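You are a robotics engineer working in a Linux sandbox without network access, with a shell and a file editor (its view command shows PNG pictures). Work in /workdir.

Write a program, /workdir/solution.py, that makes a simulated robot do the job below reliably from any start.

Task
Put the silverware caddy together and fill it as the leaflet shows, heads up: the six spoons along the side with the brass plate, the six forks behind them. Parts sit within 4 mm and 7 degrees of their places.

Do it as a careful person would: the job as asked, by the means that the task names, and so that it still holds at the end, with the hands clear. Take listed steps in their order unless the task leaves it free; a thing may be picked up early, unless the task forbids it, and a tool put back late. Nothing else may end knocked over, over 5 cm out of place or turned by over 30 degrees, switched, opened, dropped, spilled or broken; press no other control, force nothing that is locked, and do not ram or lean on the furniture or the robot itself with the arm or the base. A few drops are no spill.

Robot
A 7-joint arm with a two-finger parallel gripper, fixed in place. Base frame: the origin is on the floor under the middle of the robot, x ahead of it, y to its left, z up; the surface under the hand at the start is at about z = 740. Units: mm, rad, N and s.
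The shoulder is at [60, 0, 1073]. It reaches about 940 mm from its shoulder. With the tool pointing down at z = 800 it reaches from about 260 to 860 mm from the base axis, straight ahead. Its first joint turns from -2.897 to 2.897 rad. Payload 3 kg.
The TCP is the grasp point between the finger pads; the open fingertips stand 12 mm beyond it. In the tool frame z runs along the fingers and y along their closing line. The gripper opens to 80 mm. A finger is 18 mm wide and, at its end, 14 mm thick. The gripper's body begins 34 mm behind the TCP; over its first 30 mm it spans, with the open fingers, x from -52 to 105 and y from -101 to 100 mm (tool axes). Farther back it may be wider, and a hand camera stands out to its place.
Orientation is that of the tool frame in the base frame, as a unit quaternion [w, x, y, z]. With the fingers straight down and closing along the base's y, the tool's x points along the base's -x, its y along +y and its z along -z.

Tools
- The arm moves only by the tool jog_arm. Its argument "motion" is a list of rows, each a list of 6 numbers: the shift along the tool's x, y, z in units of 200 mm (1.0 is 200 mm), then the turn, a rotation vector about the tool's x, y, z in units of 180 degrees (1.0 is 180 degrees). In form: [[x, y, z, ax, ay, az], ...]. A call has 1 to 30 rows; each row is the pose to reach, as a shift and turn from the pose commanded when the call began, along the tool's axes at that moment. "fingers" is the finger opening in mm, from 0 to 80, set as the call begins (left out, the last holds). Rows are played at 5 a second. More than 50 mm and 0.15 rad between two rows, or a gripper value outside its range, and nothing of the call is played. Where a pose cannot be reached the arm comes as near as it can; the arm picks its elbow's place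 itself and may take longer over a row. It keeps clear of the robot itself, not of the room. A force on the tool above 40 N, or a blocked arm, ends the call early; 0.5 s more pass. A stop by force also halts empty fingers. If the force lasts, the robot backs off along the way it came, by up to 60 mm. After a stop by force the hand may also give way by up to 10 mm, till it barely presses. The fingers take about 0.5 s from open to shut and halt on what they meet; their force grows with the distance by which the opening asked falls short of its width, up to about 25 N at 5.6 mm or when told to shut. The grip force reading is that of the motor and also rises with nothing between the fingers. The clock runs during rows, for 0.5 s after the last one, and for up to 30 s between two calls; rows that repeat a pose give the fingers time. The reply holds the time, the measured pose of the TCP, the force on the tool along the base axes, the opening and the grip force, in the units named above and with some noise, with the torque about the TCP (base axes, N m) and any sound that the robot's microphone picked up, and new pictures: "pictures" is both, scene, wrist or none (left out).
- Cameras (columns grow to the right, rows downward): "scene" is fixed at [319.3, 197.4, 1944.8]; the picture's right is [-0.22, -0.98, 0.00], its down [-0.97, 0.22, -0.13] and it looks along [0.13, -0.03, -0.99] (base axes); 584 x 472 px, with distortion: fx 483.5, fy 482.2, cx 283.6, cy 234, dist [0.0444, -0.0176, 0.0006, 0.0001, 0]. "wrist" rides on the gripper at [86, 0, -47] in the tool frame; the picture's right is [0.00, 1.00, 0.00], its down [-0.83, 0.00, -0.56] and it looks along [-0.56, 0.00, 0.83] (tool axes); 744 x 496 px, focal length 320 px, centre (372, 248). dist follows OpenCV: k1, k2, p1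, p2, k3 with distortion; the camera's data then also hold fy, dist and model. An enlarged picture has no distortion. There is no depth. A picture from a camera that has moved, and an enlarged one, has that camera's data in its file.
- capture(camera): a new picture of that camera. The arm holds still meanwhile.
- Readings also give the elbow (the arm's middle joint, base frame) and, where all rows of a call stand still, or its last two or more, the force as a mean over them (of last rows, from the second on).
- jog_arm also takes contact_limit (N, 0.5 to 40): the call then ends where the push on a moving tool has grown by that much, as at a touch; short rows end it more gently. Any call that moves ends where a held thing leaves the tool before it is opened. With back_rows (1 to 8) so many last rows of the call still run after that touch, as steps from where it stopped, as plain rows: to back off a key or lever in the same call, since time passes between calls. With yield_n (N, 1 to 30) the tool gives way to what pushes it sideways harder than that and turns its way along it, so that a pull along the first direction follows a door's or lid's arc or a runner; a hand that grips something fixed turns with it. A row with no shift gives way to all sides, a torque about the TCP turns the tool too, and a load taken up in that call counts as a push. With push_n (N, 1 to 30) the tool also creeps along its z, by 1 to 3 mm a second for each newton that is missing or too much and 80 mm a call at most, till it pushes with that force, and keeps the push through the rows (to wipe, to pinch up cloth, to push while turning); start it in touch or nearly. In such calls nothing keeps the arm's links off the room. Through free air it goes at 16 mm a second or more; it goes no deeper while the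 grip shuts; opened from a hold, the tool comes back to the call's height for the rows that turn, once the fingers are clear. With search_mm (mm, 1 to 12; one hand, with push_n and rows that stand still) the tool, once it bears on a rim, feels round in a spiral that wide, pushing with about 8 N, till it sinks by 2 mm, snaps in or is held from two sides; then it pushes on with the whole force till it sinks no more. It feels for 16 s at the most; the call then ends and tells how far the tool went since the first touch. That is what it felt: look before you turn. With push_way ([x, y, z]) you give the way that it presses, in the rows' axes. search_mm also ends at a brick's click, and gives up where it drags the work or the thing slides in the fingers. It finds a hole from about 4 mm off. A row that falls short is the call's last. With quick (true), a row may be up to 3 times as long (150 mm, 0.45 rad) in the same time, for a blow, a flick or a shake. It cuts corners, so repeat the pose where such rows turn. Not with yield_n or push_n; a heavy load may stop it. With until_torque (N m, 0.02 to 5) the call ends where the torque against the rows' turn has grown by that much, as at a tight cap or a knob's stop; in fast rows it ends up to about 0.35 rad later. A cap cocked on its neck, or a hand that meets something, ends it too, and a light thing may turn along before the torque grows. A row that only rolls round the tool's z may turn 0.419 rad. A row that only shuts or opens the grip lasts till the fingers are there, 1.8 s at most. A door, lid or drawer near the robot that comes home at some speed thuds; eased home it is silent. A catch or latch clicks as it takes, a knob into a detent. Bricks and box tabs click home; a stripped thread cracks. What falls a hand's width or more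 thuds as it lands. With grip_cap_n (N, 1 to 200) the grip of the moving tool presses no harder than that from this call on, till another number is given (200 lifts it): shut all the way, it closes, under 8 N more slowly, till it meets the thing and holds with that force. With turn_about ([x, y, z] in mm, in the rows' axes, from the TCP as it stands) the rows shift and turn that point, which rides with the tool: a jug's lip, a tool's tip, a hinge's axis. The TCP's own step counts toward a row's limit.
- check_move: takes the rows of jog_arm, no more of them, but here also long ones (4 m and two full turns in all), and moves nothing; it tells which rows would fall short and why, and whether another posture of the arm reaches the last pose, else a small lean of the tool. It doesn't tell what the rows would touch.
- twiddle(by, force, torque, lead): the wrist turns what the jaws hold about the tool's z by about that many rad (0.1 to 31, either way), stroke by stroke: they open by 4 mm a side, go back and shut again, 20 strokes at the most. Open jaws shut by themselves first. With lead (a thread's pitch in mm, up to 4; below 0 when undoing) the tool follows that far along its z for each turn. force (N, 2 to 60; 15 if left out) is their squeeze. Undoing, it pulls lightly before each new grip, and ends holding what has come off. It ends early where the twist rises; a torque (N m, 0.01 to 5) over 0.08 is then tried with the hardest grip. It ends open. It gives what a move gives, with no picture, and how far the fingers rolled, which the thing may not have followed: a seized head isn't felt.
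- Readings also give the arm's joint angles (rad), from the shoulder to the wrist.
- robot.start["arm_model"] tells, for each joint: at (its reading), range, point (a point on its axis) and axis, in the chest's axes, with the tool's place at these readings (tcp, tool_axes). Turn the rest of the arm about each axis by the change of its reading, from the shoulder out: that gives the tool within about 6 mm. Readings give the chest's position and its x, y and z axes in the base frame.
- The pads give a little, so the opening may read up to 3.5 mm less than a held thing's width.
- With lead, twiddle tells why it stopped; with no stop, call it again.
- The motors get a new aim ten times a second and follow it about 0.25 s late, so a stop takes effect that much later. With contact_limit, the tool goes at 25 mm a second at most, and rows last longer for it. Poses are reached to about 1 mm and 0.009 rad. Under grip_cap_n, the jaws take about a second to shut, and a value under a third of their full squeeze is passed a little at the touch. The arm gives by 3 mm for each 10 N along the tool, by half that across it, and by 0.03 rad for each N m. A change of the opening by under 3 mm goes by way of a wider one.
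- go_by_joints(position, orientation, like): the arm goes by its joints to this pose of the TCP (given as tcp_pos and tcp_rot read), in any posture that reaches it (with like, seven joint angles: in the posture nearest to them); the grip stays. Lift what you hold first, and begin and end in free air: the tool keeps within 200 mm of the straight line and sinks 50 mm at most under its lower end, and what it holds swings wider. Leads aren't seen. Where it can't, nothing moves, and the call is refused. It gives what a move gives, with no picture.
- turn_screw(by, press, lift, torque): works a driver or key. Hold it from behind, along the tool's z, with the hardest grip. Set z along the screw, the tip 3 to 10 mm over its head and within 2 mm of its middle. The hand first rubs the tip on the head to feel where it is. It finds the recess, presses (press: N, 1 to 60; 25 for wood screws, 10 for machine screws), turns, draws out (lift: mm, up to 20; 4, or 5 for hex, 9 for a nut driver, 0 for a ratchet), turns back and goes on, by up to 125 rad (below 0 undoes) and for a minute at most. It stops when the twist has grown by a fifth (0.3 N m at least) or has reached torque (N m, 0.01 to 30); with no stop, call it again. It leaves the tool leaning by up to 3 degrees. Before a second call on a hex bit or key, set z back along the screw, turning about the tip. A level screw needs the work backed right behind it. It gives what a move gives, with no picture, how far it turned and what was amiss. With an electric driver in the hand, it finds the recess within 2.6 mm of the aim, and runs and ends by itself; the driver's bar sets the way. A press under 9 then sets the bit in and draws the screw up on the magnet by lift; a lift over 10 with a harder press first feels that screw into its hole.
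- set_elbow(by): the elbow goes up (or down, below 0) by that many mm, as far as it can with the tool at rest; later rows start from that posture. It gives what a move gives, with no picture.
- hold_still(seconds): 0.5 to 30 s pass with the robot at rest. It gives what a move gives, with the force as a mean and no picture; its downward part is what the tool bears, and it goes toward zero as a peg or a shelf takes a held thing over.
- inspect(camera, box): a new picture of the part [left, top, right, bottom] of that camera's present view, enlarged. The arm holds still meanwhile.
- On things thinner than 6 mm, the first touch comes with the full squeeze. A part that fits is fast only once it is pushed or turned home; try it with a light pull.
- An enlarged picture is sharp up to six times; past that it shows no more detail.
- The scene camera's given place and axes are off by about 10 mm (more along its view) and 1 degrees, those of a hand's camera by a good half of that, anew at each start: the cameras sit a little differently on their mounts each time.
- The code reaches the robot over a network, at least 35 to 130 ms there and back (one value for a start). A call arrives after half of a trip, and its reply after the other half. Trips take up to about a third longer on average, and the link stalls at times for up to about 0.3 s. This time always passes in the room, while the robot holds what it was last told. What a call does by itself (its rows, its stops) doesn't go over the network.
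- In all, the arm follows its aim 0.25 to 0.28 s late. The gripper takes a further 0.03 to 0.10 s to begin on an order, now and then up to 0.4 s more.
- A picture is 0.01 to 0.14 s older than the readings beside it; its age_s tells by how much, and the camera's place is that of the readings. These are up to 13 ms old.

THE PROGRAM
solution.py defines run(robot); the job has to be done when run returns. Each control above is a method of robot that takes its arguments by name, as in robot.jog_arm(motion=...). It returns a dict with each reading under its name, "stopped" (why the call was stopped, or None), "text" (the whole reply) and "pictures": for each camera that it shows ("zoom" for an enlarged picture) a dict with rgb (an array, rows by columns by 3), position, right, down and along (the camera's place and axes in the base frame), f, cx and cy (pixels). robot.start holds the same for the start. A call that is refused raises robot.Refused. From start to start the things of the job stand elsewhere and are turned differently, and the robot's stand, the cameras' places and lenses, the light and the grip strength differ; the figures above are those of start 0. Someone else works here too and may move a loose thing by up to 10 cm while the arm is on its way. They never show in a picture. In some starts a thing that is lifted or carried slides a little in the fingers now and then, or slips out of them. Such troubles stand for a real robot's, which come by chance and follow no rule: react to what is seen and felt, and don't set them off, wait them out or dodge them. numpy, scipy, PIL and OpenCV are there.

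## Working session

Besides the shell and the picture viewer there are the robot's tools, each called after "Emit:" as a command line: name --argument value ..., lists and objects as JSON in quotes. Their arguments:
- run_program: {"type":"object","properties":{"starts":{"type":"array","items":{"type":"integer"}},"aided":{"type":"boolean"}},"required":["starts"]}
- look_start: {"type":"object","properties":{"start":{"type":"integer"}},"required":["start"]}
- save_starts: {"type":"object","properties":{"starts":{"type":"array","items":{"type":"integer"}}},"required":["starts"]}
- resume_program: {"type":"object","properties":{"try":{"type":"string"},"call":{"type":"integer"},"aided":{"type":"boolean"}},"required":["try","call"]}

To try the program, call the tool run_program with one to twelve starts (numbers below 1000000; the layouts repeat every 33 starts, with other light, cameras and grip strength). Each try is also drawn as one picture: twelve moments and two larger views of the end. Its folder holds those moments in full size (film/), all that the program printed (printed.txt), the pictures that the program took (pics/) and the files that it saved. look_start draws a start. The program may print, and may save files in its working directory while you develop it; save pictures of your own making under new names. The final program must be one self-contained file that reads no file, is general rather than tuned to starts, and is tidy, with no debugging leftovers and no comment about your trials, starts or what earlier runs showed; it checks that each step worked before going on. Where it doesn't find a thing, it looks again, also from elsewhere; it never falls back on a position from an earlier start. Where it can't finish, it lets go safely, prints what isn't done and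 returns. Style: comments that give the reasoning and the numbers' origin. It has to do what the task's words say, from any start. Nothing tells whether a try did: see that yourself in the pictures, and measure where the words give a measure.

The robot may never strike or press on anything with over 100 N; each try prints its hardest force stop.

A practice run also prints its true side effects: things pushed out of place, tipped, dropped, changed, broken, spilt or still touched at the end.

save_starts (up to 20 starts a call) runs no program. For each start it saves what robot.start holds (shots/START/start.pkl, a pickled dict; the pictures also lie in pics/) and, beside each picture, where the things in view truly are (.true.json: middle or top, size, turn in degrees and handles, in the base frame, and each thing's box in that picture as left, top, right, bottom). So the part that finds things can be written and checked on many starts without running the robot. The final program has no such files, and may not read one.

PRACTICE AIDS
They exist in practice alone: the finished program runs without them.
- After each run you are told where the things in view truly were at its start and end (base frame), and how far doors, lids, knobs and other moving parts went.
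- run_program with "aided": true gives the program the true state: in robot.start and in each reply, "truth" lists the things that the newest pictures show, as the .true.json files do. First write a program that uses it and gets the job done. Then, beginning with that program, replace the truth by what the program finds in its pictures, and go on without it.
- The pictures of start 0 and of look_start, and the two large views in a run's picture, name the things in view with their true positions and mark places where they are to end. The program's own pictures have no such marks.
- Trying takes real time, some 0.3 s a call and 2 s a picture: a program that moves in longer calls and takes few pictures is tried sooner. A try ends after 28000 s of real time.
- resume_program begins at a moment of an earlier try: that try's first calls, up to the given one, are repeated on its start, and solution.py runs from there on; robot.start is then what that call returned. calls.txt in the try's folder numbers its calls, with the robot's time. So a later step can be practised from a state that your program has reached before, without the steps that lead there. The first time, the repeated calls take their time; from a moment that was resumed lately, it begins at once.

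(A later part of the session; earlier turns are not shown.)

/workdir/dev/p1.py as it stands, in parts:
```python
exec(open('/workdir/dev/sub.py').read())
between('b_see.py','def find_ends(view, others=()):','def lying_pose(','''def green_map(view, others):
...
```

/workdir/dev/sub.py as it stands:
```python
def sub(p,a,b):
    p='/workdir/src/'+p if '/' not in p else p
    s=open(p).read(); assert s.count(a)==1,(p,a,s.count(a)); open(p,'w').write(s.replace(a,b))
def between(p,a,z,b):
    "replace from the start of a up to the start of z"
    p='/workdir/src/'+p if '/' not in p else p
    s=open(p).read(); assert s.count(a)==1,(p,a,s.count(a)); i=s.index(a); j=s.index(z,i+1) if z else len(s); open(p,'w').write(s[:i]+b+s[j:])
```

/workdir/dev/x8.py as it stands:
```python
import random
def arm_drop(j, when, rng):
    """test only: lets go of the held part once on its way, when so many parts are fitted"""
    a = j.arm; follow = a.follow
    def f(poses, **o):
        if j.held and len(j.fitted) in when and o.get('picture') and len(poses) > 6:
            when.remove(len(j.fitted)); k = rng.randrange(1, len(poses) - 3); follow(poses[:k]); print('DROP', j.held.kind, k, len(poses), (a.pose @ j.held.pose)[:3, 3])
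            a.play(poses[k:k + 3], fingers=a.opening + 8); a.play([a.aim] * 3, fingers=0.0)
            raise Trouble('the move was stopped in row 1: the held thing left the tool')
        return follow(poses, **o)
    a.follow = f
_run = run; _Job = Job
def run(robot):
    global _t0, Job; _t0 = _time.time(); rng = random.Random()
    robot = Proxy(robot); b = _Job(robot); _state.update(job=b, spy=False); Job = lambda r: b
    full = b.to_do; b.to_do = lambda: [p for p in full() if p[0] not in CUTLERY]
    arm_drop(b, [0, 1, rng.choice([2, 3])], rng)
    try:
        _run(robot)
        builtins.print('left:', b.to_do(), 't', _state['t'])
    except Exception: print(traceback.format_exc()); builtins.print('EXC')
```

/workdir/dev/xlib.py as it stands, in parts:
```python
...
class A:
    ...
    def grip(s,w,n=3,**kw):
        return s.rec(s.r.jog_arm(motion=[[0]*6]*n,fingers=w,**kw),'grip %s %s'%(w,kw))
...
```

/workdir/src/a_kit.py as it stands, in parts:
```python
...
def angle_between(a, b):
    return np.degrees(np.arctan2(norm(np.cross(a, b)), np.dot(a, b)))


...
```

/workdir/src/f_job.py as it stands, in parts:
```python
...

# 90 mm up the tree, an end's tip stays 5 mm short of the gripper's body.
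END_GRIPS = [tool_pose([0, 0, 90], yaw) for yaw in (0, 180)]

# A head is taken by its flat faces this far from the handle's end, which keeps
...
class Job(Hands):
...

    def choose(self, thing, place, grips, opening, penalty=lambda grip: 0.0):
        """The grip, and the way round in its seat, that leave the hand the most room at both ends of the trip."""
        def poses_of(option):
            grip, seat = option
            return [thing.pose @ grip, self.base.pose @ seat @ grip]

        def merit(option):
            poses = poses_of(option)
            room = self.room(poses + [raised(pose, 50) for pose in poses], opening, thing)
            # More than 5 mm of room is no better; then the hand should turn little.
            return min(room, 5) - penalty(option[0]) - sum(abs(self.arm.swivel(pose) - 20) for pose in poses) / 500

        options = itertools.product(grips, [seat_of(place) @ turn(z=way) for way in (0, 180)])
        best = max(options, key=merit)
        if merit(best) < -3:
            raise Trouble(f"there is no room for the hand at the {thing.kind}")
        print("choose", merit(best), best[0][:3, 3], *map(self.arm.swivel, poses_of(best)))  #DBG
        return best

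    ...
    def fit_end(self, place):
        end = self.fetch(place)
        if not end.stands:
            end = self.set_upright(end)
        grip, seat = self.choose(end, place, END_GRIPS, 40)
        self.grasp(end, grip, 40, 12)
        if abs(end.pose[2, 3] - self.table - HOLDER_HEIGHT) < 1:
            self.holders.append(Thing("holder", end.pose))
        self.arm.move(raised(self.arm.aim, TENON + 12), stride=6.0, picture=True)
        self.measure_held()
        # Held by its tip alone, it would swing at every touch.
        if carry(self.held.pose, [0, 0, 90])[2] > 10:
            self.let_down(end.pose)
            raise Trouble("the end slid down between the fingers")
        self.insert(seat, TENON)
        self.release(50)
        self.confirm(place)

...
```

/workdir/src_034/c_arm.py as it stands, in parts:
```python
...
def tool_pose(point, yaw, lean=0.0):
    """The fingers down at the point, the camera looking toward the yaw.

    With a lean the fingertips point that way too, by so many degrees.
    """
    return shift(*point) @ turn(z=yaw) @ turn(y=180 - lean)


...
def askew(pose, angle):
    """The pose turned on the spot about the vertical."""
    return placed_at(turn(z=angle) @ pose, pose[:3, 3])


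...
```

Emit:
run_program --starts '[198,199,200,201,202,203]' --aided true

```text
start 198: the program ran to its end; ended at 465 s after 156 calls; force stops 1, the hardest at 40 N; side effects: none; picture: runs/039_start198/film.png
truly, at the start (base frame, mm): slate caddy base middle [610.0, 129.0, 753.0], turned -89.0 degrees; pine tree end middle [462.0, 239.0, 813.0], turned -109.0 degrees; pine tree end middle [461.0, 51.0, 813.0], turned -100.0 degrees; caddy rail middle [597.0, 332.0, 746.0], turned 0.0 degrees; caddy rail middle [576.0, -80.0, 746.0], turned 2.0 degrees; bistro fork middle [540.0, 383.0, 747.0], turned -91.0 degrees; bistro fork middle [541.0, 435.0, 747.0], turned -89.0 degrees; bistro fork middle [547.0, 478.0, 747.0], turned -90.0 degrees; bistro fork middle [535.0, 520.0, 747.0], turned -92.0 degrees; bistro fork middle [526.0, 569.0, 747.0], turned -89.0 degrees; bistro fork middle [662.0, 651.0, 747.0], turned -84.0 degrees; bistro spoon middle [532.0, -151.0, 747.0], turned -92.0 degrees; bistro spoon middle [538.0, -193.0, 747.0], turned -89.0 degrees; bistro spoon middle [544.0, -242.0, 747.0], turned -90.0 degrees; bistro spoon middle [526.0, -291.0, 747.0], turned -90.0 degrees; bistro spoon middle [538.0, -334.0, 747.0], turned -89.0 degrees
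truly, at the end (base frame, mm): slate caddy base middle [610.0, 129.0, 753.0], turned -89.0 degrees; pine tree end middle [609.0, 275.0, 818.0], turned 1.0 degrees; pine tree end middle [613.0, -19.0, 818.0], turned -179.0 degrees; caddy rail middle [645.0, 130.0, 824.0], turned 91.0 degrees; caddy rail middle [577.0, 127.0, 824.0], turned 91.0 degrees; bistro fork middle [540.0, 383.0, 747.0], turned -91.0 degrees; bistro fork middle [541.0, 435.0, 747.0], turned -89.0 degrees; bistro fork middle [547.0, 478.0, 747.0], turned -90.0 degrees; bistro fork middle [535.0, 520.0, 747.0], turned -92.0 degrees; bistro fork middle [526.0, 569.0, 747.0], turned -89.0 degrees; bistro fork middle [662.0, 651.0, 747.0], turned -84.0 degrees; bistro spoon middle [532.0, -151.0, 747.0], turned -92.0 degrees; bistro spoon middle [538.0, -193.0, 747.0], turned -89.0 degrees; bistro spoon middle [544.0, -242.0, 747.0], turned -90.0 degrees; bistro spoon middle [526.0, -291.0, 747.0], turned -90.0 degrees; bistro spoon middle [538.0, -334.0, 747.0], turned -89.0 degrees
left: [] t 464.5

start 199: the program ran to its end; ended at 452 s after 157 calls; force stops 0; side effects: none; picture: runs/039_start199/film.png
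truly, at the start (base frame, mm): slate caddy base middle [483.0, 418.0, 753.0], turned -45.0 degrees; pine tree end middle [307.0, 408.0, 813.0], turned -50.0 degrees; pine tree end middle [395.0, 299.0, 813.0], turned -28.0 degrees; caddy rail middle [295.0, 544.0, 746.0], turned 45.0 degrees; caddy rail middle [593.0, 251.0, 746.0], turned 45.0 degrees; bistro fork middle [227.0, 557.0, 747.0], turned -47.0 degrees; bistro fork middle [182.0, 582.0, 747.0], turned -45.0 degrees; bistro fork middle [155.0, 619.0, 747.0], turned -45.0 degrees; bistro fork middle [116.0, 640.0, 747.0], turned -47.0 degrees; bistro fork middle [85.0, 680.0, 747.0], turned -43.0 degrees; bistro fork middle [41.0, 758.0, 747.0], turned -41.0 degrees; bistro spoon middle [614.0, 201.0, 747.0], turned -45.0 degrees; bistro spoon middle [623.0, 138.0, 747.0], turned -43.0 degrees; bistro spoon middle [662.0, 108.0, 747.0], turned -45.0 degrees; bistro spoon middle [688.0, 64.0, 747.0], turned -47.0 degrees; bistro spoon middle [723.0, 39.0, 747.0], turned -43.0 degrees
truly, at the end (base frame, mm): slate caddy base middle [483.0, 418.0, 753.0], turned -45.0 degrees; pine tree end middle [380.0, 523.0, 818.0], turned 45.0 degrees; pine tree end middle [588.0, 314.0, 818.0], turned 45.0 degrees; caddy rail middle [460.0, 394.0, 824.0], turned 135.0 degrees; caddy rail middle [508.0, 443.0, 824.0], turned 135.0 degrees; bistro fork middle [227.0, 557.0, 747.0], turned -47.0 degrees; bistro fork middle [182.0, 582.0, 747.0], turned -45.0 degrees; bistro fork middle [155.0, 619.0, 747.0], turned -45.0 degrees; bistro fork middle [116.0, 640.0, 747.0], turned -47.0 degrees; bistro fork middle [85.0, 680.0, 747.0], turned -43.0 degrees; bistro fork middle [41.0, 758.0, 747.0], turned -41.0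 degrees; bistro spoon middle [614.0, 201.0, 747.0], turned -45.0 degrees; bistro spoon middle [623.0, 138.0, 747.0], turned -43.0 degrees; bistro spoon middle [662.0, 108.0, 747.0], turned -45.0 degrees; bistro spoon middle [688.0, 64.0, 747.0], turned -47.0 degrees; bistro spoon middle [723.0, 39.0, 747.0], turned -43.0 degrees
left: [] t 452.4

start 200: the program ran to its end; ended at 468 s after 153 calls; force stops 0; side effects: none; picture: runs/039_start200/film.png
truly, at the start (base frame, mm): slate caddy base middle [560.0, 534.0, 753.0], turned -46.0 degrees; pine tree end middle [429.0, 474.0, 813.0], turned -78.0 degrees; pine tree end middle [482.0, 344.0, 813.0], turned -73.0 degrees; caddy rail middle [353.0, 616.0, 746.0], turned 45.0 degrees; caddy rail middle [673.0, 344.0, 746.0], turned 48.0 degrees; bistro fork middle [295.0, 628.0, 747.0], turned -49.0 degrees; bistro fork middle [280.0, 681.0, 747.0], turned -44.0 degrees; bistro fork middle [226.0, 689.0, 747.0], turned -45.0 degrees; bistro fork middle [193.0, 719.0, 747.0], turned -47.0 degrees; bistro fork middle [156.0, 751.0, 747.0], turned -43.0 degrees; bistro fork middle [99.0, 808.0, 747.0], turned -40.0 degrees; bistro spoon middle [656.0, 234.0, 747.0], turned -46.0 degrees; bistro spoon middle [694.0, 209.0, 747.0], turned -43.0 degrees; bistro spoon middle [733.0, 178.0, 747.0], turned -45.0 degrees; bistro spoon middle [759.0, 135.0, 747.0], turned -47.0 degrees; bistro spoon middle [793.0, 109.0, 747.0], turned -43.0 degrees
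truly, at the end (base frame, mm): slate caddy base middle [560.0, 534.0, 753.0], turned -46.0 degrees; pine tree end middle [458.0, 640.0, 818.0], turned -136.0 degrees; pine tree end middle [662.0, 428.0, 818.0], turned 45.0 degrees; caddy rail middle [536.0, 510.0, 824.0], turned 134.0 degrees; caddy rail middle [585.0, 558.0, 824.0], turned 134.0 degrees; bistro fork middle [295.0, 628.0, 747.0], turned -49.0 degrees; bistro fork middle [280.0, 681.0, 747.0], turned -44.0 degrees; bistro fork middle [226.0, 689.0, 747.0], turned -45.0 degrees; bistro fork middle [193.0, 719.0, 747.0], turned -47.0 degrees; bistro fork middle [156.0, 751.0, 747.0], turned -43.0 degrees; bistro fork middle [99.0, 808.0, 747.0], turned -40.0 degrees; bistro spoon middle [663.0, 227.0, 747.0], turned -42.0 degrees; bistro spoon middle [694.0, 208.0, 747.0], turned -48.0 degrees; bistro spoon middle [733.0, 178.0, 747.0], turned -45.0 degrees; bistro spoon middle [759.0, 135.0, 747.0], turned -47.0 degrees; bistro spoon middle [793.0, 109.0, 747.0], turned -43.0 degrees
left: [] t 468.0

start 201: the program ran to its end; ended at 488 s after 162 calls; force stops 0; side effects: none; picture: runs/039_start201/film.png
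truly, at the start (base frame, mm): slate caddy base middle [487.0, 501.0, 753.0], turned -44.0 degrees; pine tree end middle [313.0, 489.0, 813.0], turned -17.0 degrees; pine tree end middle [470.0, 346.0, 813.0], turned -35.0 degrees; caddy rail middle [308.0, 630.0, 746.0], turned 45.0 degrees; caddy rail middle [603.0, 326.0, 746.0], turned 44.0 degrees; bistro fork middle [236.0, 625.0, 747.0], turned -44.0 degrees; bistro fork middle [181.0, 655.0, 747.0], turned -43.0 degrees; bistro fork middle [155.0, 689.0, 747.0], turned -45.0 degrees; bistro fork middle [116.0, 711.0, 747.0], turned -47.0 degrees; bistro fork middle [115.0, 774.0, 747.0], turned -45.0 degrees; bistro fork middle [27.0, 807.0, 747.0], turned -26.0 degrees; bistro spoon middle [589.0, 235.0, 747.0], turned -47.0 degrees; bistro spoon middle [623.0, 209.0, 747.0], turned -43.0 degrees; bistro spoon middle [662.0, 178.0, 747.0], turned -45.0 degrees; bistro spoon middle [688.0, 135.0, 747.0], turned -47.0 degrees; bistro spoon middle [723.0, 109.0, 747.0], turned -43.0 degrees
truly, at the end (base frame, mm): slate caddy base middle [487.0, 501.0, 753.0], turned -44.0 degrees; pine tree end middle [380.0, 602.0, 818.0], turned -133.0 degrees; pine tree end middle [594.0, 400.0, 818.0], turned -133.0 degrees; caddy rail middle [464.0, 476.0, 824.0], turned 136.0 degrees; caddy rail middle [511.0, 526.0, 824.0], turned 137.0 degrees; bistro fork middle [213.0, 637.0, 747.0], turned -56.0 degrees; bistro fork middle [180.0, 655.0, 747.0], turned -46.0 degrees; bistro fork middle [155.0, 689.0, 747.0], turned -45.0 degrees; bistro fork middle [116.0, 711.0, 747.0], turned -47.0 degrees; bistro fork middle [115.0, 774.0, 747.0], turned -45.0 degrees; bistro fork middle [27.0, 807.0, 747.0], turned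 -26.0 degrees; bistro spoon middle [589.0, 235.0, 747.0], turned -47.0 degrees; bistro spoon middle [623.0, 209.0, 747.0], turned -43.0 degrees; bistro spoon middle [662.0, 178.0, 747.0], turned -45.0 degrees; bistro spoon middle [688.0, 135.0, 747.0], turned -47.0 degrees; bistro spoon middle [723.0, 109.0, 747.0], turned -43.0 degrees
left: [] t 488.2

start 202: the program ran to its end; ended at 1127 s after 278 calls; force stops 0; side effects: none; picture: runs/039_start202/film.png
truly, at the start (base frame, mm): slate caddy base middle [532.0, 483.0, 753.0], turned -45.0 degrees; pine tree end middle [323.0, 457.0, 813.0], turned -58.0 degrees; pine tree end middle [487.0, 289.0, 813.0], turned -52.0 degrees; caddy rail middle [329.0, 586.0, 746.0], turned 45.0 degrees; caddy rail middle [635.0, 307.0, 746.0], turned 46.0 degrees; bistro fork middle [246.0, 585.0, 747.0], turned -43.0 degrees; bistro fork middle [216.0, 620.0, 747.0], turned -43.0 degrees; bistro fork middle [190.0, 654.0, 747.0], turned -45.0 degrees; bistro fork middle [152.0, 676.0, 747.0], turned -46.0 degrees; bistro fork middle [103.0, 692.0, 747.0], turned -43.0 degrees; bistro fork middle [118.0, 811.0, 747.0], turned -47.0 degrees; bistro spoon middle [619.0, 207.0, 747.0], turned -40.0 degrees; bistro spoon middle [658.0, 174.0, 747.0], turned -43.0 degrees; bistro spoon middle [697.0, 143.0, 747.0], turned -45.0 degrees; bistro spoon middle [724.0, 100.0, 747.0], turned -46.0 degrees; bistro spoon middle [758.0, 74.0, 747.0], turned -43.0 degrees
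truly, at the end (base frame, mm): slate caddy base middle [532.0, 483.0, 753.0], turned -45.0 degrees; pine tree end middle [430.0, 585.0, 818.0], turned 45.0 degrees; pine tree end middle [636.0, 377.0, 818.0], turned 45.0 degrees; caddy rail middle [499.0, 506.0, 830.0], turned 131.0 degrees; caddy rail middle [557.0, 505.0, 824.0], turned 135.0 degrees; bistro fork middle [246.0, 585.0, 747.0], turned -43.0 degrees; bistro fork middle [216.0, 620.0, 747.0], turned -43.0 degrees; bistro fork middle [190.0, 654.0, 747.0], turned -45.0 degrees; bistro fork middle [152.0, 676.0, 747.0], turned -46.0 degrees; bistro fork middle [103.0, 692.0, 747.0], turned -43.0 degrees; bistro fork middle [118.0, 811.0, 747.0], turned -47.0 degrees; bistro spoon middle [619.0, 207.0, 747.0], turned -40.0 degrees; bistro spoon middle [658.0, 174.0, 747.0], turned -43.0 degrees; bistro spoon middle [697.0, 143.0, 747.0], turned -45.0 degrees; bistro spoon middle [724.0, 100.0, 747.0], turned -46.0 degrees; bistro spoon middle [758.0, 74.0, 747.0], turned -43.0 degrees
left: [('rail', 0.0, -34.0)] t 1127.4

start 203: the program ran to its end; ended at 283 s after 96 calls; force stops 0; side effects: none; picture: runs/039_start203/film.png
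truly, at the start (base frame, mm): slate caddy base middle [553.0, 515.0, 753.0], turned -51.0 degrees; pine tree end middle [394.0, 492.0, 813.0], turned -46.0 degrees; pine tree end middle [491.0, 366.0, 813.0], turned -75.0 degrees; caddy rail middle [352.0, 620.0, 746.0], turned 45.0 degrees; caddy rail middle [667.0, 320.0, 746.0], turned 46.0 degrees; bistro fork middle [286.0, 630.0, 747.0], turned -45.0 degrees; bistro fork middle [251.0, 655.0, 747.0], turned -43.0 degrees; bistro fork middle [226.0, 689.0, 747.0], turned -45.0 degrees; bistro fork middle [173.0, 702.0, 747.0], turned -44.0 degrees; bistro fork middle [156.0, 751.0, 747.0], turned -43.0 degrees; bistro fork middle [103.0, 792.0, 747.0], turned -50.0 degrees; bistro spoon middle [659.0, 235.0, 747.0], turned -47.0 degrees; bistro spoon middle [694.0, 209.0, 747.0], turned -43.0 degrees; bistro spoon middle [733.0, 178.0, 747.0], turned -45.0 degrees; bistro spoon middle [759.0, 135.0, 747.0], turned -47.0 degrees; bistro spoon middle [793.0, 109.0, 747.0], turned -43.0 degrees
truly, at the end (base frame, mm): slate caddy base middle [553.0, 515.0, 753.0], turned -51.0 degrees; pine tree end middle [467.0, 628.0, 835.0], turned -126.0 degrees; pine tree end middle [491.0, 366.0, 813.0], turned -75.0 degrees; caddy rail middle [352.0, 620.0, 746.0], turned 45.0 degrees; caddy rail middle [667.0, 320.0, 746.0], turned 46.0 degrees; bistro fork middle [286.0, 630.0, 747.0], turned -45.0 degrees; bistro fork middle [251.0, 655.0, 747.0], turned -43.0 degrees; bistro fork middle [226.0, 689.0, 747.0], turned -45.0 degrees; bistro fork middle [173.0, 702.0, 747.0], turned -44.0 degrees; bistro fork middle [156.0, 751.0, 747.0], turned -43.0 degrees; bistro fork middle [103.0, 792.0, 747.0], turned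 -50.0 degrees; bistro spoon middle [659.0, 235.0, 747.0], turned -47.0 degrees; bistro spoon middle [694.0, 209.0, 747.0], turned -43.0 degrees; bistro spoon middle [733.0, 178.0, 747.0], turned -45.0 degrees; bistro spoon middle [759.0, 135.0, 747.0], turned -47.0 degrees; bistro spoon middle [793.0, 109.0, 747.0], turned -43.0 degrees
left: [('end', -147.0, 0.0), ('end', 147.0, 0.0), ('rail', 0.0, 34.0), ('rail', 0.0, -34.0)] t 282.6
```

```bash
cd /workdir; for s in 198 199 200 201; do echo == $s; cut -c1-200 runs/039_start$s/out.txt | grep "DROP\|Trouble\|truth\|grasp\|search" ; done; for s in 202 203; do echo == $s; cut -c1-200 runs/039_start$s/out.txt | grep -v "^\S* \S* \(lacking\|base\)" | tail -n +3 | head -90; done
```

```text
== 198
[23 90s] grasp end 11.9 [0.74 0.6  0.6 ]
[25 93s] DROP end 3 13 [479.85 243.93 804.9 ]
[27 96s] Trouble: the move was stopped in row 1: the held thing left the tool.
[28 97s]    truth [('end', [546.0, 211.0, 772.0], -118.0, 87), ('end', [461.0, 51.0, 813.0], -100.0, 0)] tcp [524.7 258.7 893.3]
[45 154s] grasp end 23.4 [ 0.03 -0.2  -1.57]
[59 209s] grasp end 11.5 [ 0.72 -0.16 -0.28]
[74 248s] grasp end 11.7 [-0.75 -2.43  0.6 ]
[76 251s] DROP end 2 14 [458.2   51.23 804.2 ]
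[78 254s] Trouble: the move was stopped in row 1: the held thing left the tool.
[79 254s]    truth [('end', [502.0, 37.0, 828.0], -124.0, 5)] tcp [506.2  36.9 895.8]
[82 259s] Trouble: the move was stopped in row 7: the force on the tool passed its limit at 40 N (the readings are from after the stop).
[83 260s]    truth [('end', [463.0, 45.0, 828.0], -100.0, 6)] tcp [464.7  49.6 894.6]
[98 298s] grasp end 11.8 [-0.32  1.66 -1.29]
[112 336s] grasp rail 28.8 [ 0.75  0.48 -0.1 ]
[114 340s] DROP rail 6 22 [612.07 324.53 916.09]
[116 343s] Trouble: the move was stopped in row 1: the held thing left the tool.
[117 344s]    truth [('rail', [613.0, 321.0, 746.0], 8.0, 0)] tcp [572.7 243.6 932.2]
[132 397s] grasp rail 29.3 [-0.63  0.57 -0.62]
[145 440s] grasp rail 29.1 [-0.42  1.28 -0.31]
== 199
[21 81s] grasp end 11.8 [0.87 0.23 0.7 ]
[23 85s] DROP end 5 15 [325.89 438.89 802.87]
[25 88s] Trouble: the move was stopped in row 1: the held thing left the tool.
[26 89s]    truth [('end', [384.0, 471.0, 772.0], -79.0, 90), ('end', [395.0, 299.0, 813.0], -28.0, 0)] tcp [346.2 470.6 896.5]
[40 136s] grasp end 23.8 [ 0.79  0.04 -0.47]
[54 190s] grasp end 11.8 [ 0.67  0.38 -0.81]
[72 228s] grasp end 12.0 [-0.01  0.6   0.  ]
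[74 232s] DROP end 6 14 [469.69 313.1  803.1 ]
[76 234s] Trouble: the move was stopped in row 1: the held thing left the tool.
[77 235s]    truth [('end', [462.0, 306.0, 816.0], 1.0, 4)] tcp [526.3 316.9 894.8]
[95 291s] grasp end 11.9 [ 0.55 -0.21  1.63]
[111 329s] grasp rail 29.2 [-0.7  -0.52 -0.3 ]
[113 334s] DROP rail 12 22 [551.03 376.45 917.5 ]
[115 337s] Trouble: the move was stopped in row 1: the held thing left the tool.
[116 338s]    truth [('rail', [533.0, 389.0, 772.0], 80.0, 180)] tcp [553.6 369.7 930.7]
[128 381s] grasp rail 29.3 [ 0.13 -0.75 -0.72]
[147 427s] grasp rail 29.4 [-1.15  0.02  2.89]
== 200
[17 68s] grasp end 11.6 [-0.99  0.08  0.51]
[19 71s] DROP end 2 12 [429.19 475.17 803.58]
[21 74s] Trouble: the move was stopped in row 1: the held thing left the tool.
[22 75s]    truth [('end', [429.0, 471.0, 813.0], -77.0, 0), ('end', [482.0, 344.0, 813.0], -73.0, 0)] tcp [444.2 533.3 897.6]
[38 132s] grasp end 11.9 [-0.1  -0.12 -0.5 ]
[56 186s] grasp end 11.9 [ 0.06 -1.1   0.  ]
[58 191s] DROP end 7 12 [595.09 399.03 804.72]
[60 193s] Trouble: the move was stopped in row 1: the held thing left the tool.
[61 194s]    truth [('end', [696.0, 311.0, 758.0], -152.0, 91)] tcp [660.3 427.4 896.2]
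[80 260s] grasp end 24.0 [-0.13  0.16  0.2 ]
[94 308s] grasp end 11.5 [ 0.48 -0.55 -0.18]
[107 342s] grasp rail 29.2 [ 0.37 -0.15 -0.4 ]
[109 348s] DROP rail 11 21 [633.12 468.98 920.31]
[111 351s] Trouble: the move was stopped in row 1: the held thing left the tool.
[112 352s]    truth [('rail', [569.0, 475.0, 772.0], 68.0, 180)] tcp [625.3 487.4 931.7]
[127 400s] grasp rail 29.2 [-0.44 -0.97  0.76]
[142 443s] grasp rail 29.0 [-0.29 -0.24  0.32]
== 201
[17 69s] grasp end 11.8 [-0.46 -0.29  0.6 ]
[19 74s] DROP end 13 19 [362.22 572.93 802.6 ]
[21 77s] Trouble: the move was stopped in row 1: the held thing left the tool.
[22 78s]    truth [('end', [362.0, 574.0, 834.0], -104.0, 0)] tcp [374.9 593.6 893.5]
[38 136s] grasp end 11.6 [-0.75 -0.25  0.75]
[54 175s] grasp end 11.8 [0.16 0.49 0.4 ]
[56 178s] DROP end 1 17 [470.25 347.18 803.  ]
[58 180s] Trouble: the move was stopped in row 1: the held thing left the tool.
[59 181s]    truth [('end', [473.0, 345.0, 813.0], -35.0, 0)] tcp [489.  356.4 894. ]
[75 237s] grasp end 11.6 [-1.13 -0.61 -0.2 ]
[89 272s] grasp rail 29.1 [ 0.79 -0.24 -0.6 ]
[102 312s] grasp rail 29.1 [ 0.24 -0.12 -1.4 ]
[104 317s] DROP rail 9 22 [367.76 610.49 917.22]
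[106 320s] Trouble: the move was stopped in row 1: the held thing left the tool.
[107 320s]    truth [('rail', [511.0, 526.0, 824.0], 137.0, 0)] tcp [415.6 510.  931.5]
[117 360s] Trouble: the rail is not where it was.
[118 368s]    truth [] tcp [ 396.   538.9 1058.3]
[131 402s] grasp rail 29.2 [ 1.16 -0.64  1.67]
[133 407s] Trouble: the move was stopped in row 8: the held thing left the tool.
[134 408s]    truth [('rail', [224.0, 540.0, 746.0], 38.0, 180)] tcp [163.5 542.7 935.6]
[149 462s] grasp rail 29.0 [ 0.03 -1.16  2.14]
== 202
[10 42s] table 0.3
[14 57s] end [0.92 0.83] [322.67 457.34 813.3 ] -0.76 0.85
[14 57s] end [0.93 0.43] [488.14 288.54 813.3 ] -1.17 0.93
[14 57s] choose 4.85 [ 0.  0. 90.] 61.76 -13.3
[15 68s] last look end 0.95 [-0.09 -0.94  0.  ]
[18 74s] grasp end 11.9 [ 1.9  -0.67  0.  ]
[19 76s] held end 2 0.95 [-0.94 -0.2   3.4 ] [-0.57  0.98 -0.62] [0.59 0.67 3.35]
[20 78s] DROP end 6 14 [363.74 509.74 803.72]
[22 81s] Trouble: the move was stopped in row 1: the held thing left the tool.
[23 82s]    truth [('end', [413.0, 630.0, 767.0], 18.0, 101)] tcp [394.8 548.7 897.8]
[31 100s] end [0.93 0.88] [412.66 630.09 767.22] 0.0 100.69
[33 112s] end [0.9  0.89] [413.15 630.02 766.65] 0.0 100.87
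[35 121s] end [0.89 0.88] [412.84 629.87 766.88] 0.0 100.8
[37 135s] last look end 0.64 [ 0.04 -0.91  0.  ]
[41 142s] grasp end 23.5 [-0.5   0.02  0.83]
[45 163s] held end 2 0.93 [ 0.97  0.05 -1.69] [-0.37  1.37  0.11] [ 1.22 -0.06  0.53]
[52 185s] end [0.85 0.81] [530.   481.8  833.16] 0.0 0.77
[52 185s] choose 4.84 [ 0.  0. 90.] -26.83 -13.3
[53 194s] last look end 0.88 [-0.17 -0.63  0.  ]
[57 201s] grasp end 11.7 [ 0.13 -1.33 -0.76]
[58 203s] held end 2 0.95 [ 1.41  0.13 -1.08] [-0.21 -0.07 -0.14] [ 1.3   0.46 -1.08]
[59 206s] held end 2 0.93 [ 1.3   0.14 -1.  ] [-0.2  -0.06 -0.17] [ 1.21  0.46 -1.01]
[65 214s] stop end -5.0 [-1.34  0.61 -1.04] [-0.02, -0.05, -0.01]
[68 219s] confirm ('end', -147.0, 0.0) 0.75 [-0.52  0.04  0.  ]
[68 219s] FITTED ('end', -147.0, 0.0) [('end', [428.0, 588.0, 818.0], 45.0, 0)] [428.25 587.5  818.3 ] -45.38 real 272 cpu 51
[70 225s] end [0.94 0.84] [487.68 289.22 813.3 ] -0.45 0.91
[70 225s] choose 4.84 [ 0.  0. 90.] 93.34 11.27
[71 235s] last look end 0.8 [-0.24 -0.46  0.  ]
[75 243s] grasp end 12.0 [-0.27  1.96 -0.4 ]
[76 244s] held end 2 0.84 [-1.37  0.13  3.18] [0.26 0.78 0.12] [-0.15 -0.27  3.18]
[77 247s] DROP end 9 15 [579.6  345.43 803.13]
[79 250s] Trouble: the move was stopped in row 1: the held thing left the tool.
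[80 251s]    truth [('end', [657.0, 325.0, 762.0], -103.0, 104)] tcp [619.7 369.7 897.5]
[88 270s] end [0.92 0.8 ] [657.34 325.09 761.29] 0.0 103.91
[90 281s] end [0.88 0.89] [657.05 325.13 761.72] 0.0 104.28
[92 290s] end [0.91 0.86] [656.96 325.08 761.78] 0.0 104.38
[93 299s] last look end 0.74 [ 0.2  -0.16  0.  ]
[97 307s] grasp end 23.6 [-0.42 -0.25  0.36]
[100 322s] held end 2 0.99 [ 0.64  0.02 -1.41] [-0.13  1.47  0.07] [ 0.9  -0.07  0.96]
[107 344s] end [0.88 0.87] [530.61 483.76 834.  ] 0.0 0.95
[107 344s] choose 4.84 [ 0.  0. 90.] -50.46 11.27
[108 352s] last look end 0.92 [-0.58 -0.19  0.  ]
[112 359s] grasp end 11.7 [1.86 0.82 1.01]
[113 361s] held end 2 0.94 [ 1.5   0.24 -0.45] [ 0.04 -0.45 -0.19] [ 0.78  0.17 -0.44]
[114 364s] held end 2 0.98 [0.62 0.13 0.87] [-0.08 -0.02 -0.14] [0.6  0.25 0.87]
[121 373s] stop end -5.0 [-0.09  0.65 -0.11] [-0.07, -0.01, 0.0]
[124 378s] confirm ('end', 147.0, 0.0) 0.88 [0.24 0.25 0.  ]
[124 378s] FITTED ('end', 147.0, 0.0) [('end', [635.0, 379.0, 818.0], 45.0, 0)] [634.76 378.24 818.3 ] -45.38 real 443 cpu 77
[125 380s] choose 3.97 [-44.    0.   14.5] 18.93 92.54
[126 392s] last look rail 0.98 [-1.08 -0.57  0.  ]
[130 398s] grasp rail 29.0 [-0.23  0.95  0.3 ]
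[132 405s] held rail 2 0.88 [0.53 0.13 0.09] [-0.82 -0.47 -0.33] [ 0.41  0.59 -0.27]
[138 413s] stop rail -5.0 [ 0.12  0.53 -0.2 ] [0.04, 0.08, -0.03]
[141 420s] confirm ('rail', 0.0, 34.0) 0.85 [-0.76  0.14  0.  ]
[141 420s] FITTED ('rail', 0.0, 34.0) [('rail', [555.0, 507.0, 824.0], 135.0, 0)] [555.7  506.75 824.3 ] -45.38 real 497 cpu 88
[142 423s] choose 4.34 [-22.    0.   14.5] -21.13 90.85
[143 435s] last look rail 0.91 [-1.23 -1.14  0.  ]
[147 441s] grasp rail 29.3 [ 0.41 -0.56 -0.8 ]
[149 447s] DROP rail 15 22 [480.79 489.14 916.52]
[151 449s] Trouble: the move was stopped in row 1: the held thing left the tool.
[152 450s]    truth [('rail', [499.0, 506.0, 830.0], 131.0, 21), ('rail', [557.0, 505.0, 824.0], 135.0, 0)] tcp [521.9 444.7 931.1]
[162 485s] Trouble: the rail is not where it was.
[163 492s]    truth [('rail', [499.0, 506.0, 830.0], 131.0, 21)] tcp [ 494.7  424.  1060.5]
[182 608s] Trouble: the rail is not where it was.
[183 610s]    truth [] tcp [ 566.9  341.4 1035.1]
[200 703s] Trouble: no loose rail is to be seen.
[201 709s]    truth [] tcp [ 525.6   81.2 1021. ]
[220 821s] Trouble: the rail is not where it was.
[221 825s]    truth [] tcp [ 562.4  342.5 1033.5]
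[237 918s] Trouble: no loose rail is to be seen.
[238 924s]    truth [] tcp [ 526.    86.  1021.1]
[254 1016s] Trouble: no loose rail is to be seen.
[255 1021s]    truth [] tcp [ 525.8   86.  1018.9]
[272 1114s] Trouble: no loose rail is to be seen.
[273 1119s]    truth [] tcp [ 526.    84.6 1022. ]
[278 1127s] Not done: the rail at x = 0, y = -34 on the base.
== 203
[9 37s] table 0.3
[13 52s] end [0.9  0.66] [491.33 366.48 813.3 ] -0.07 0.47
[13 52s] end [0.96 0.73] [393.62 492.09 813.3 ] 0.34 0.6
[13 52s] choose 4.81 [ 0.  0. 90.] 78.54 -18.13
[14 62s] last look end 0.93 [-0.6   0.03  0.  ]
[19 70s] grasp end 11.5 [ 0.52  0.77 -0.7 ]
[20 72s] held end 2 0.97 [-0.8   0.1   2.05] [-0.36  0.62  0.03] [0.17 0.65 2.03]
[21 75s] DROP end 12 16 [449.97 605.66 803.8 ]
[23 78s] Trouble: the move was stopped in row 1: the held thing left the tool.
[24 79s]    truth [('end', [467.0, 628.0, 835.0], -126.0, 22)] tcp [460.6 628.4 892.4]
[32 100s] end [0.93 0.85] [466.95 628.36 835.13] 0.0 22.01
[34 110s] end [0.95 0.83] [467.03 627.81 835.24] 0.0 21.98
[36 120s] end [0.98 0.83] [467.22 627.76 835.55] 0.0 22.05
[36 120s] Trouble: there is no room for the hand at the end.
[37 126s]    truth [('end', [467.0, 628.0, 835.0], -126.0, 22)] tcp [ 465.9  585.1 1014.4]
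[45 145s] end [0.96 0.81] [466.78 628.16 834.93] 0.0 22.0
[45 145s] Trouble: there is no room for the hand at the end.
[46 151s]    truth [('end', [467.0, 628.0, 835.0], -126.0, 22)] tcp [ 465.2  583.7 1015.9]
[54 170s] end [0.97 0.84] [466.77 627.91 834.79] 0.0 22.04
[54 170s] Trouble: there is no room for the hand at the end.
[55 176s]    truth [('end', [467.0, 628.0, 835.0], -126.0, 22)] tcp [ 464.2  584.1 1015.8]
[63 194s] end [0.96 0.81] [466.87 628.2  835.09] 0.0 21.99
[63 194s] Trouble: there is no room for the hand at the end.
[64 200s]    truth [('end', [467.0, 628.0, 835.0], -126.0, 22)] tcp [ 465.4  583.7 1014. ]
[72 219s] end [0.96 0.81] [466.88 628.08 835.18] 0.0 22.06
[72 219s] Trouble: there is no room for the hand at the end.
[73 225s]    truth [('end', [467.0, 628.0, 835.0], -126.0, 22)] tcp [ 463.8  583.8 1017.6]
[81 244s] end [0.97 0.84] [466.97 627.94 835.48] 0.0 22.07
[81 244s] Trouble: there is no room for the hand at the end.
[82 250s]    truth [('end', [467.0, 628.0, 835.0], -126.0, 22)] tcp [ 464.6  584.3 1016.7]
[90 269s] end [0.96 0.78] [466.94 628.11 835.06] 0.0 22.04
[90 269s] Trouble: there is no room for the hand at the end.
[91 274s]    truth [('end', [467.0, 628.0, 835.0], -126.0, 22)] tcp [ 464.8  585.9 1016.3]
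[96 283s] Not done: the end at x = -147, y = 0 on the base.
[96 283s] Not done: the end at x = 147, y = 0 on the base.
[96 283s] Not done: the rail at x = 0, y = 34 on the base.
[96 283s] Not done: the rail at x = 0, y = -34 on the base.
```

```bash
cd /workdir; cut -c1-200 runs/039_start201/out.txt | tail -32; sed -n 126,134p runs/039_start201/calls.log | cut -c1-260; ls runs/039_start201/views | tail -22 | tr '\n' ' '
```

```text
[83 254s] FITTED ('end', 147.0, 0.0) [('end', [593.0, 399.0, 818.0], -134.0, 0)] [593.  399.7 818.2] -43.58 real 319 cpu 61
[84 256s] choose 3.75 [-55.    0.   14.5] 14.31 91.54
[85 267s] last look rail 0.95 [-0.   -0.46  0.  ]
[89 272s] grasp rail 29.1 [ 0.79 -0.24 -0.6 ]
[91 280s] held rail 2 0.89 [0.05 0.37 0.15] [ 1.06 -0.35  0.01] [-0.03  0.1  -0.18]
[94 286s] stop rail -5.0 [ 0.07  0.29 -0.4 ] [-0.05, -0.08, 0.01]
[97 292s] confirm ('rail', 0.0, 34.0) 0.88 [0.11 0.28 0.  ]
[97 292s] FITTED ('rail', 0.0, 34.0) [('rail', [510.0, 526.0, 824.0], 137.0, 0)] [509.96 525.68 824.2 ] -43.58 real 371 cpu 71
[98 295s] choose 2.76 [-66.    0.   14.5] -26.1 92.72
[99 308s] last look rail 0.97 [-0.01 -0.72  0.  ]
[102 312s] grasp rail 29.1 [ 0.24 -0.12 -1.4 ]
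[104 317s] DROP rail 9 22 [367.76 610.49 917.22]
[106 320s] Trouble: the move was stopped in row 1: the held thing left the tool.
[107 320s]    truth [('rail', [511.0, 526.0, 824.0], 137.0, 0)] tcp [415.6 510.  931.5]
[113 332s] base 0.87 [ 0.09 -0.15  0.  ]
[117 360s] Trouble: the rail is not where it was.
[118 368s]    truth [] tcp [ 396.   538.9 1058.3]
[124 378s] base 0.88 [-0.36  0.28  0.  ]
[125 382s] choose 2.73 [-99.    0.   14.5] -50.37 95.74
[126 395s] last look rail 0.89 [1.17 0.54 0.  ]
[131 402s] grasp rail 29.2 [ 1.16 -0.64  1.67]
[133 407s] Trouble: the move was stopped in row 8: the held thing left the tool.
[134 408s]    truth [('rail', [224.0, 540.0, 746.0], 38.0, 180)] tcp [163.5 542.7 935.6]
[140 420s] base 0.87 [-0.1   0.01  0.  ]
[143 440s] choose 4.76 [ 0.   0.  14.5] -35.71 86.66
[144 455s] last look rail 0.9 [1.79 0.84 0.  ]
[149 462s] grasp rail 29.0 [ 0.03 -1.16  2.14]
[151 469s] held rail 2 0.91 [ 0.36  0.29 -2.38] [0.07 0.04 0.03] [ 0.37  0.26 -2.38]
[157 477s] stop rail -5.0 [ 0.54 -0.44 -2.64] [-0.01, 0.07, -0.02]
[160 484s] confirm ('rail', 0.0, -34.0) 0.94 [ 1.09 -0.39  0.  ]
[160 484s] FITTED ('rail', 0.0, -34.0) [('rail', [464.0, 476.0, 824.0], 136.0, 180)] [463.08 476.42 824.2 ] -43.58 real 642 cpu 150
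[162 488s] The caddy is built and filled.
126 jog_arm 16 {'fingers': 42.0, 'pictures': 'wrist'} -> 395.2 [137.9, 540.9, 788.6] [0.001, -0.272, 0.962, 0.01] F [-0.28, -0.04, -0.3] T [-0.02, 0.0, 0.0] w 41.8 0.1 J [ 70.  29.  11. 127. -12.  23.  58.]  
127 jog_arm 3 {} -> 396.5 [135.4, 543.0, 770.2] [0.001, -0.272, 0.962, 0.01] F [-0.1, 0.6, 0.4] T [-0.03, 0.02, -0.02] w 41.8 0.0 J [ 71.  32.  10. 126. -13.  22.  59.]  
128 jog_arm 1 {} -> 397.3 [135.0, 541.9, 770.4] [0.001, -0.272, 0.962, 0.01] F [0.3, -0.5, 0.4] T [-0.01, 0.02, 0.04] w 41.8 0.2 J [ 71.  32.  10. 126. -13.  21.  59.]  
129 jog_arm 6 {'contact_limit': 3.0} -> 399.5 [136.1, 542.7, 753.2] [-0.003, -0.272, 0.962, 0.012] F [0.1, -0.6, -0.6] T [0.0, 0.0, 0.01] w 41.8 0.2 J [ 71.  34.   9. 125. -13.  20.  59.] stopped in row 6: the force on the tool changed by as much as was aske {
130 jog_arm 1 {} -> 400.2 [136.2, 542.9, 755.2] [-0.003, -0.272, 0.962, 0.012] F [-0.5, 0.2, 0.6] T [0.0, -0.01, -0.01] w 41.8 0.0 J [ 71.  34.  10. 125. -13.  20.  59.]  
131 jog_arm 3 {'fingers': 0.0} -> 401.6 [135.9, 542.9, 755.0] [-0.003, -0.272, 0.962, 0.012] F [-0.1, -0.03, 0.28] T [-0.02, -0.01, -0.02] w 29.2 29.4 J [ 71.  34.  10. 125. -13.  20.  59.]  
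132 jog_arm 4 {} -> 403.0 [135.3, 542.6, 784.4] [-0.004, -0.272, 0.962, 0.012] F [-0.5, -0.1, -0.5] T [-0.05, 0.06, -0.01] w 29.2 29.1 J [ 69.  30.  11. 127. -12.  23.  58.]  
133 jog_arm 24 {'pictures': 'wrist'} -> 406.8 [167.7, 542.2, 935.8] [-0.002, -0.335, 0.942, 0.009] F [5.3, -1.2, -1.6] T [0.04, 0.38, 0.02] w 0.0 22.6 J [ 62.  11.  17. 126.  -4.  42.  42.] stopped in row 8: the held thing left the tool; the commanded pose is 
134 jog_arm 1 {'pictures': 'wrist'} -> 407.6 [163.5, 542.7, 935.6] [-0.004, -0.336, 0.942, 0.011] F [-0.47, 0.18, -0.29] T [-0.04, 0.01, 0.03] w 0.0 22.5 J [ 62.  11.  17. 126.  -3.  42.  42.]  
0091.pkl 0097.pkl 0098.pkl 0099.pkl 0107.pkl 0113.pkl 0114.pkl 0115.pkl 0116.pkl 0117.pkl 0118.pkl 0124.pkl 0125.pkl 0126.pkl 0134.pkl 0140.pkl 0141.pkl 0142.pkl 0143.pkl 0144.pkl 0151.pkl 0160.pkl 
```

```bash
cd /workdir; python3 - <<'EOF'
exec(open('/workdir/dev/sub.py').read())
sub('f_job.py','''# 90 mm up the tree, an end's tip stays 5 mm short of the gripper's body.
END_GRIPS = [tool_pose([0, 0, 90], yaw) for yaw in (0, 180)]
''','''# 90 mm up the tree, an end's tip stays 5 mm short of the gripper's body. The
# leaning grips are for an end that has fallen and stands askew.
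END_GRIPS = [tool_pose([0, 0, 90], yaw, lean) for lean in (0, 12, -12, 24, -24) for yaw in (0, 180)]
''')
sub('f_job.py','self.choose(end, place, END_GRIPS, 40)','self.choose(end, place, END_GRIPS, 40, lambda grip: angle_between(grip[:3, 2], -UP) / 6)')
sub('f_job.py','def choose(self, thing, place, grips, opening, penalty=lambda grip: 0.0):','def choose(self, thing, place, grips, opening, penalty):')
EOF
dev/build.sh dev/x8.py
```

```text
2032 solution.py
```

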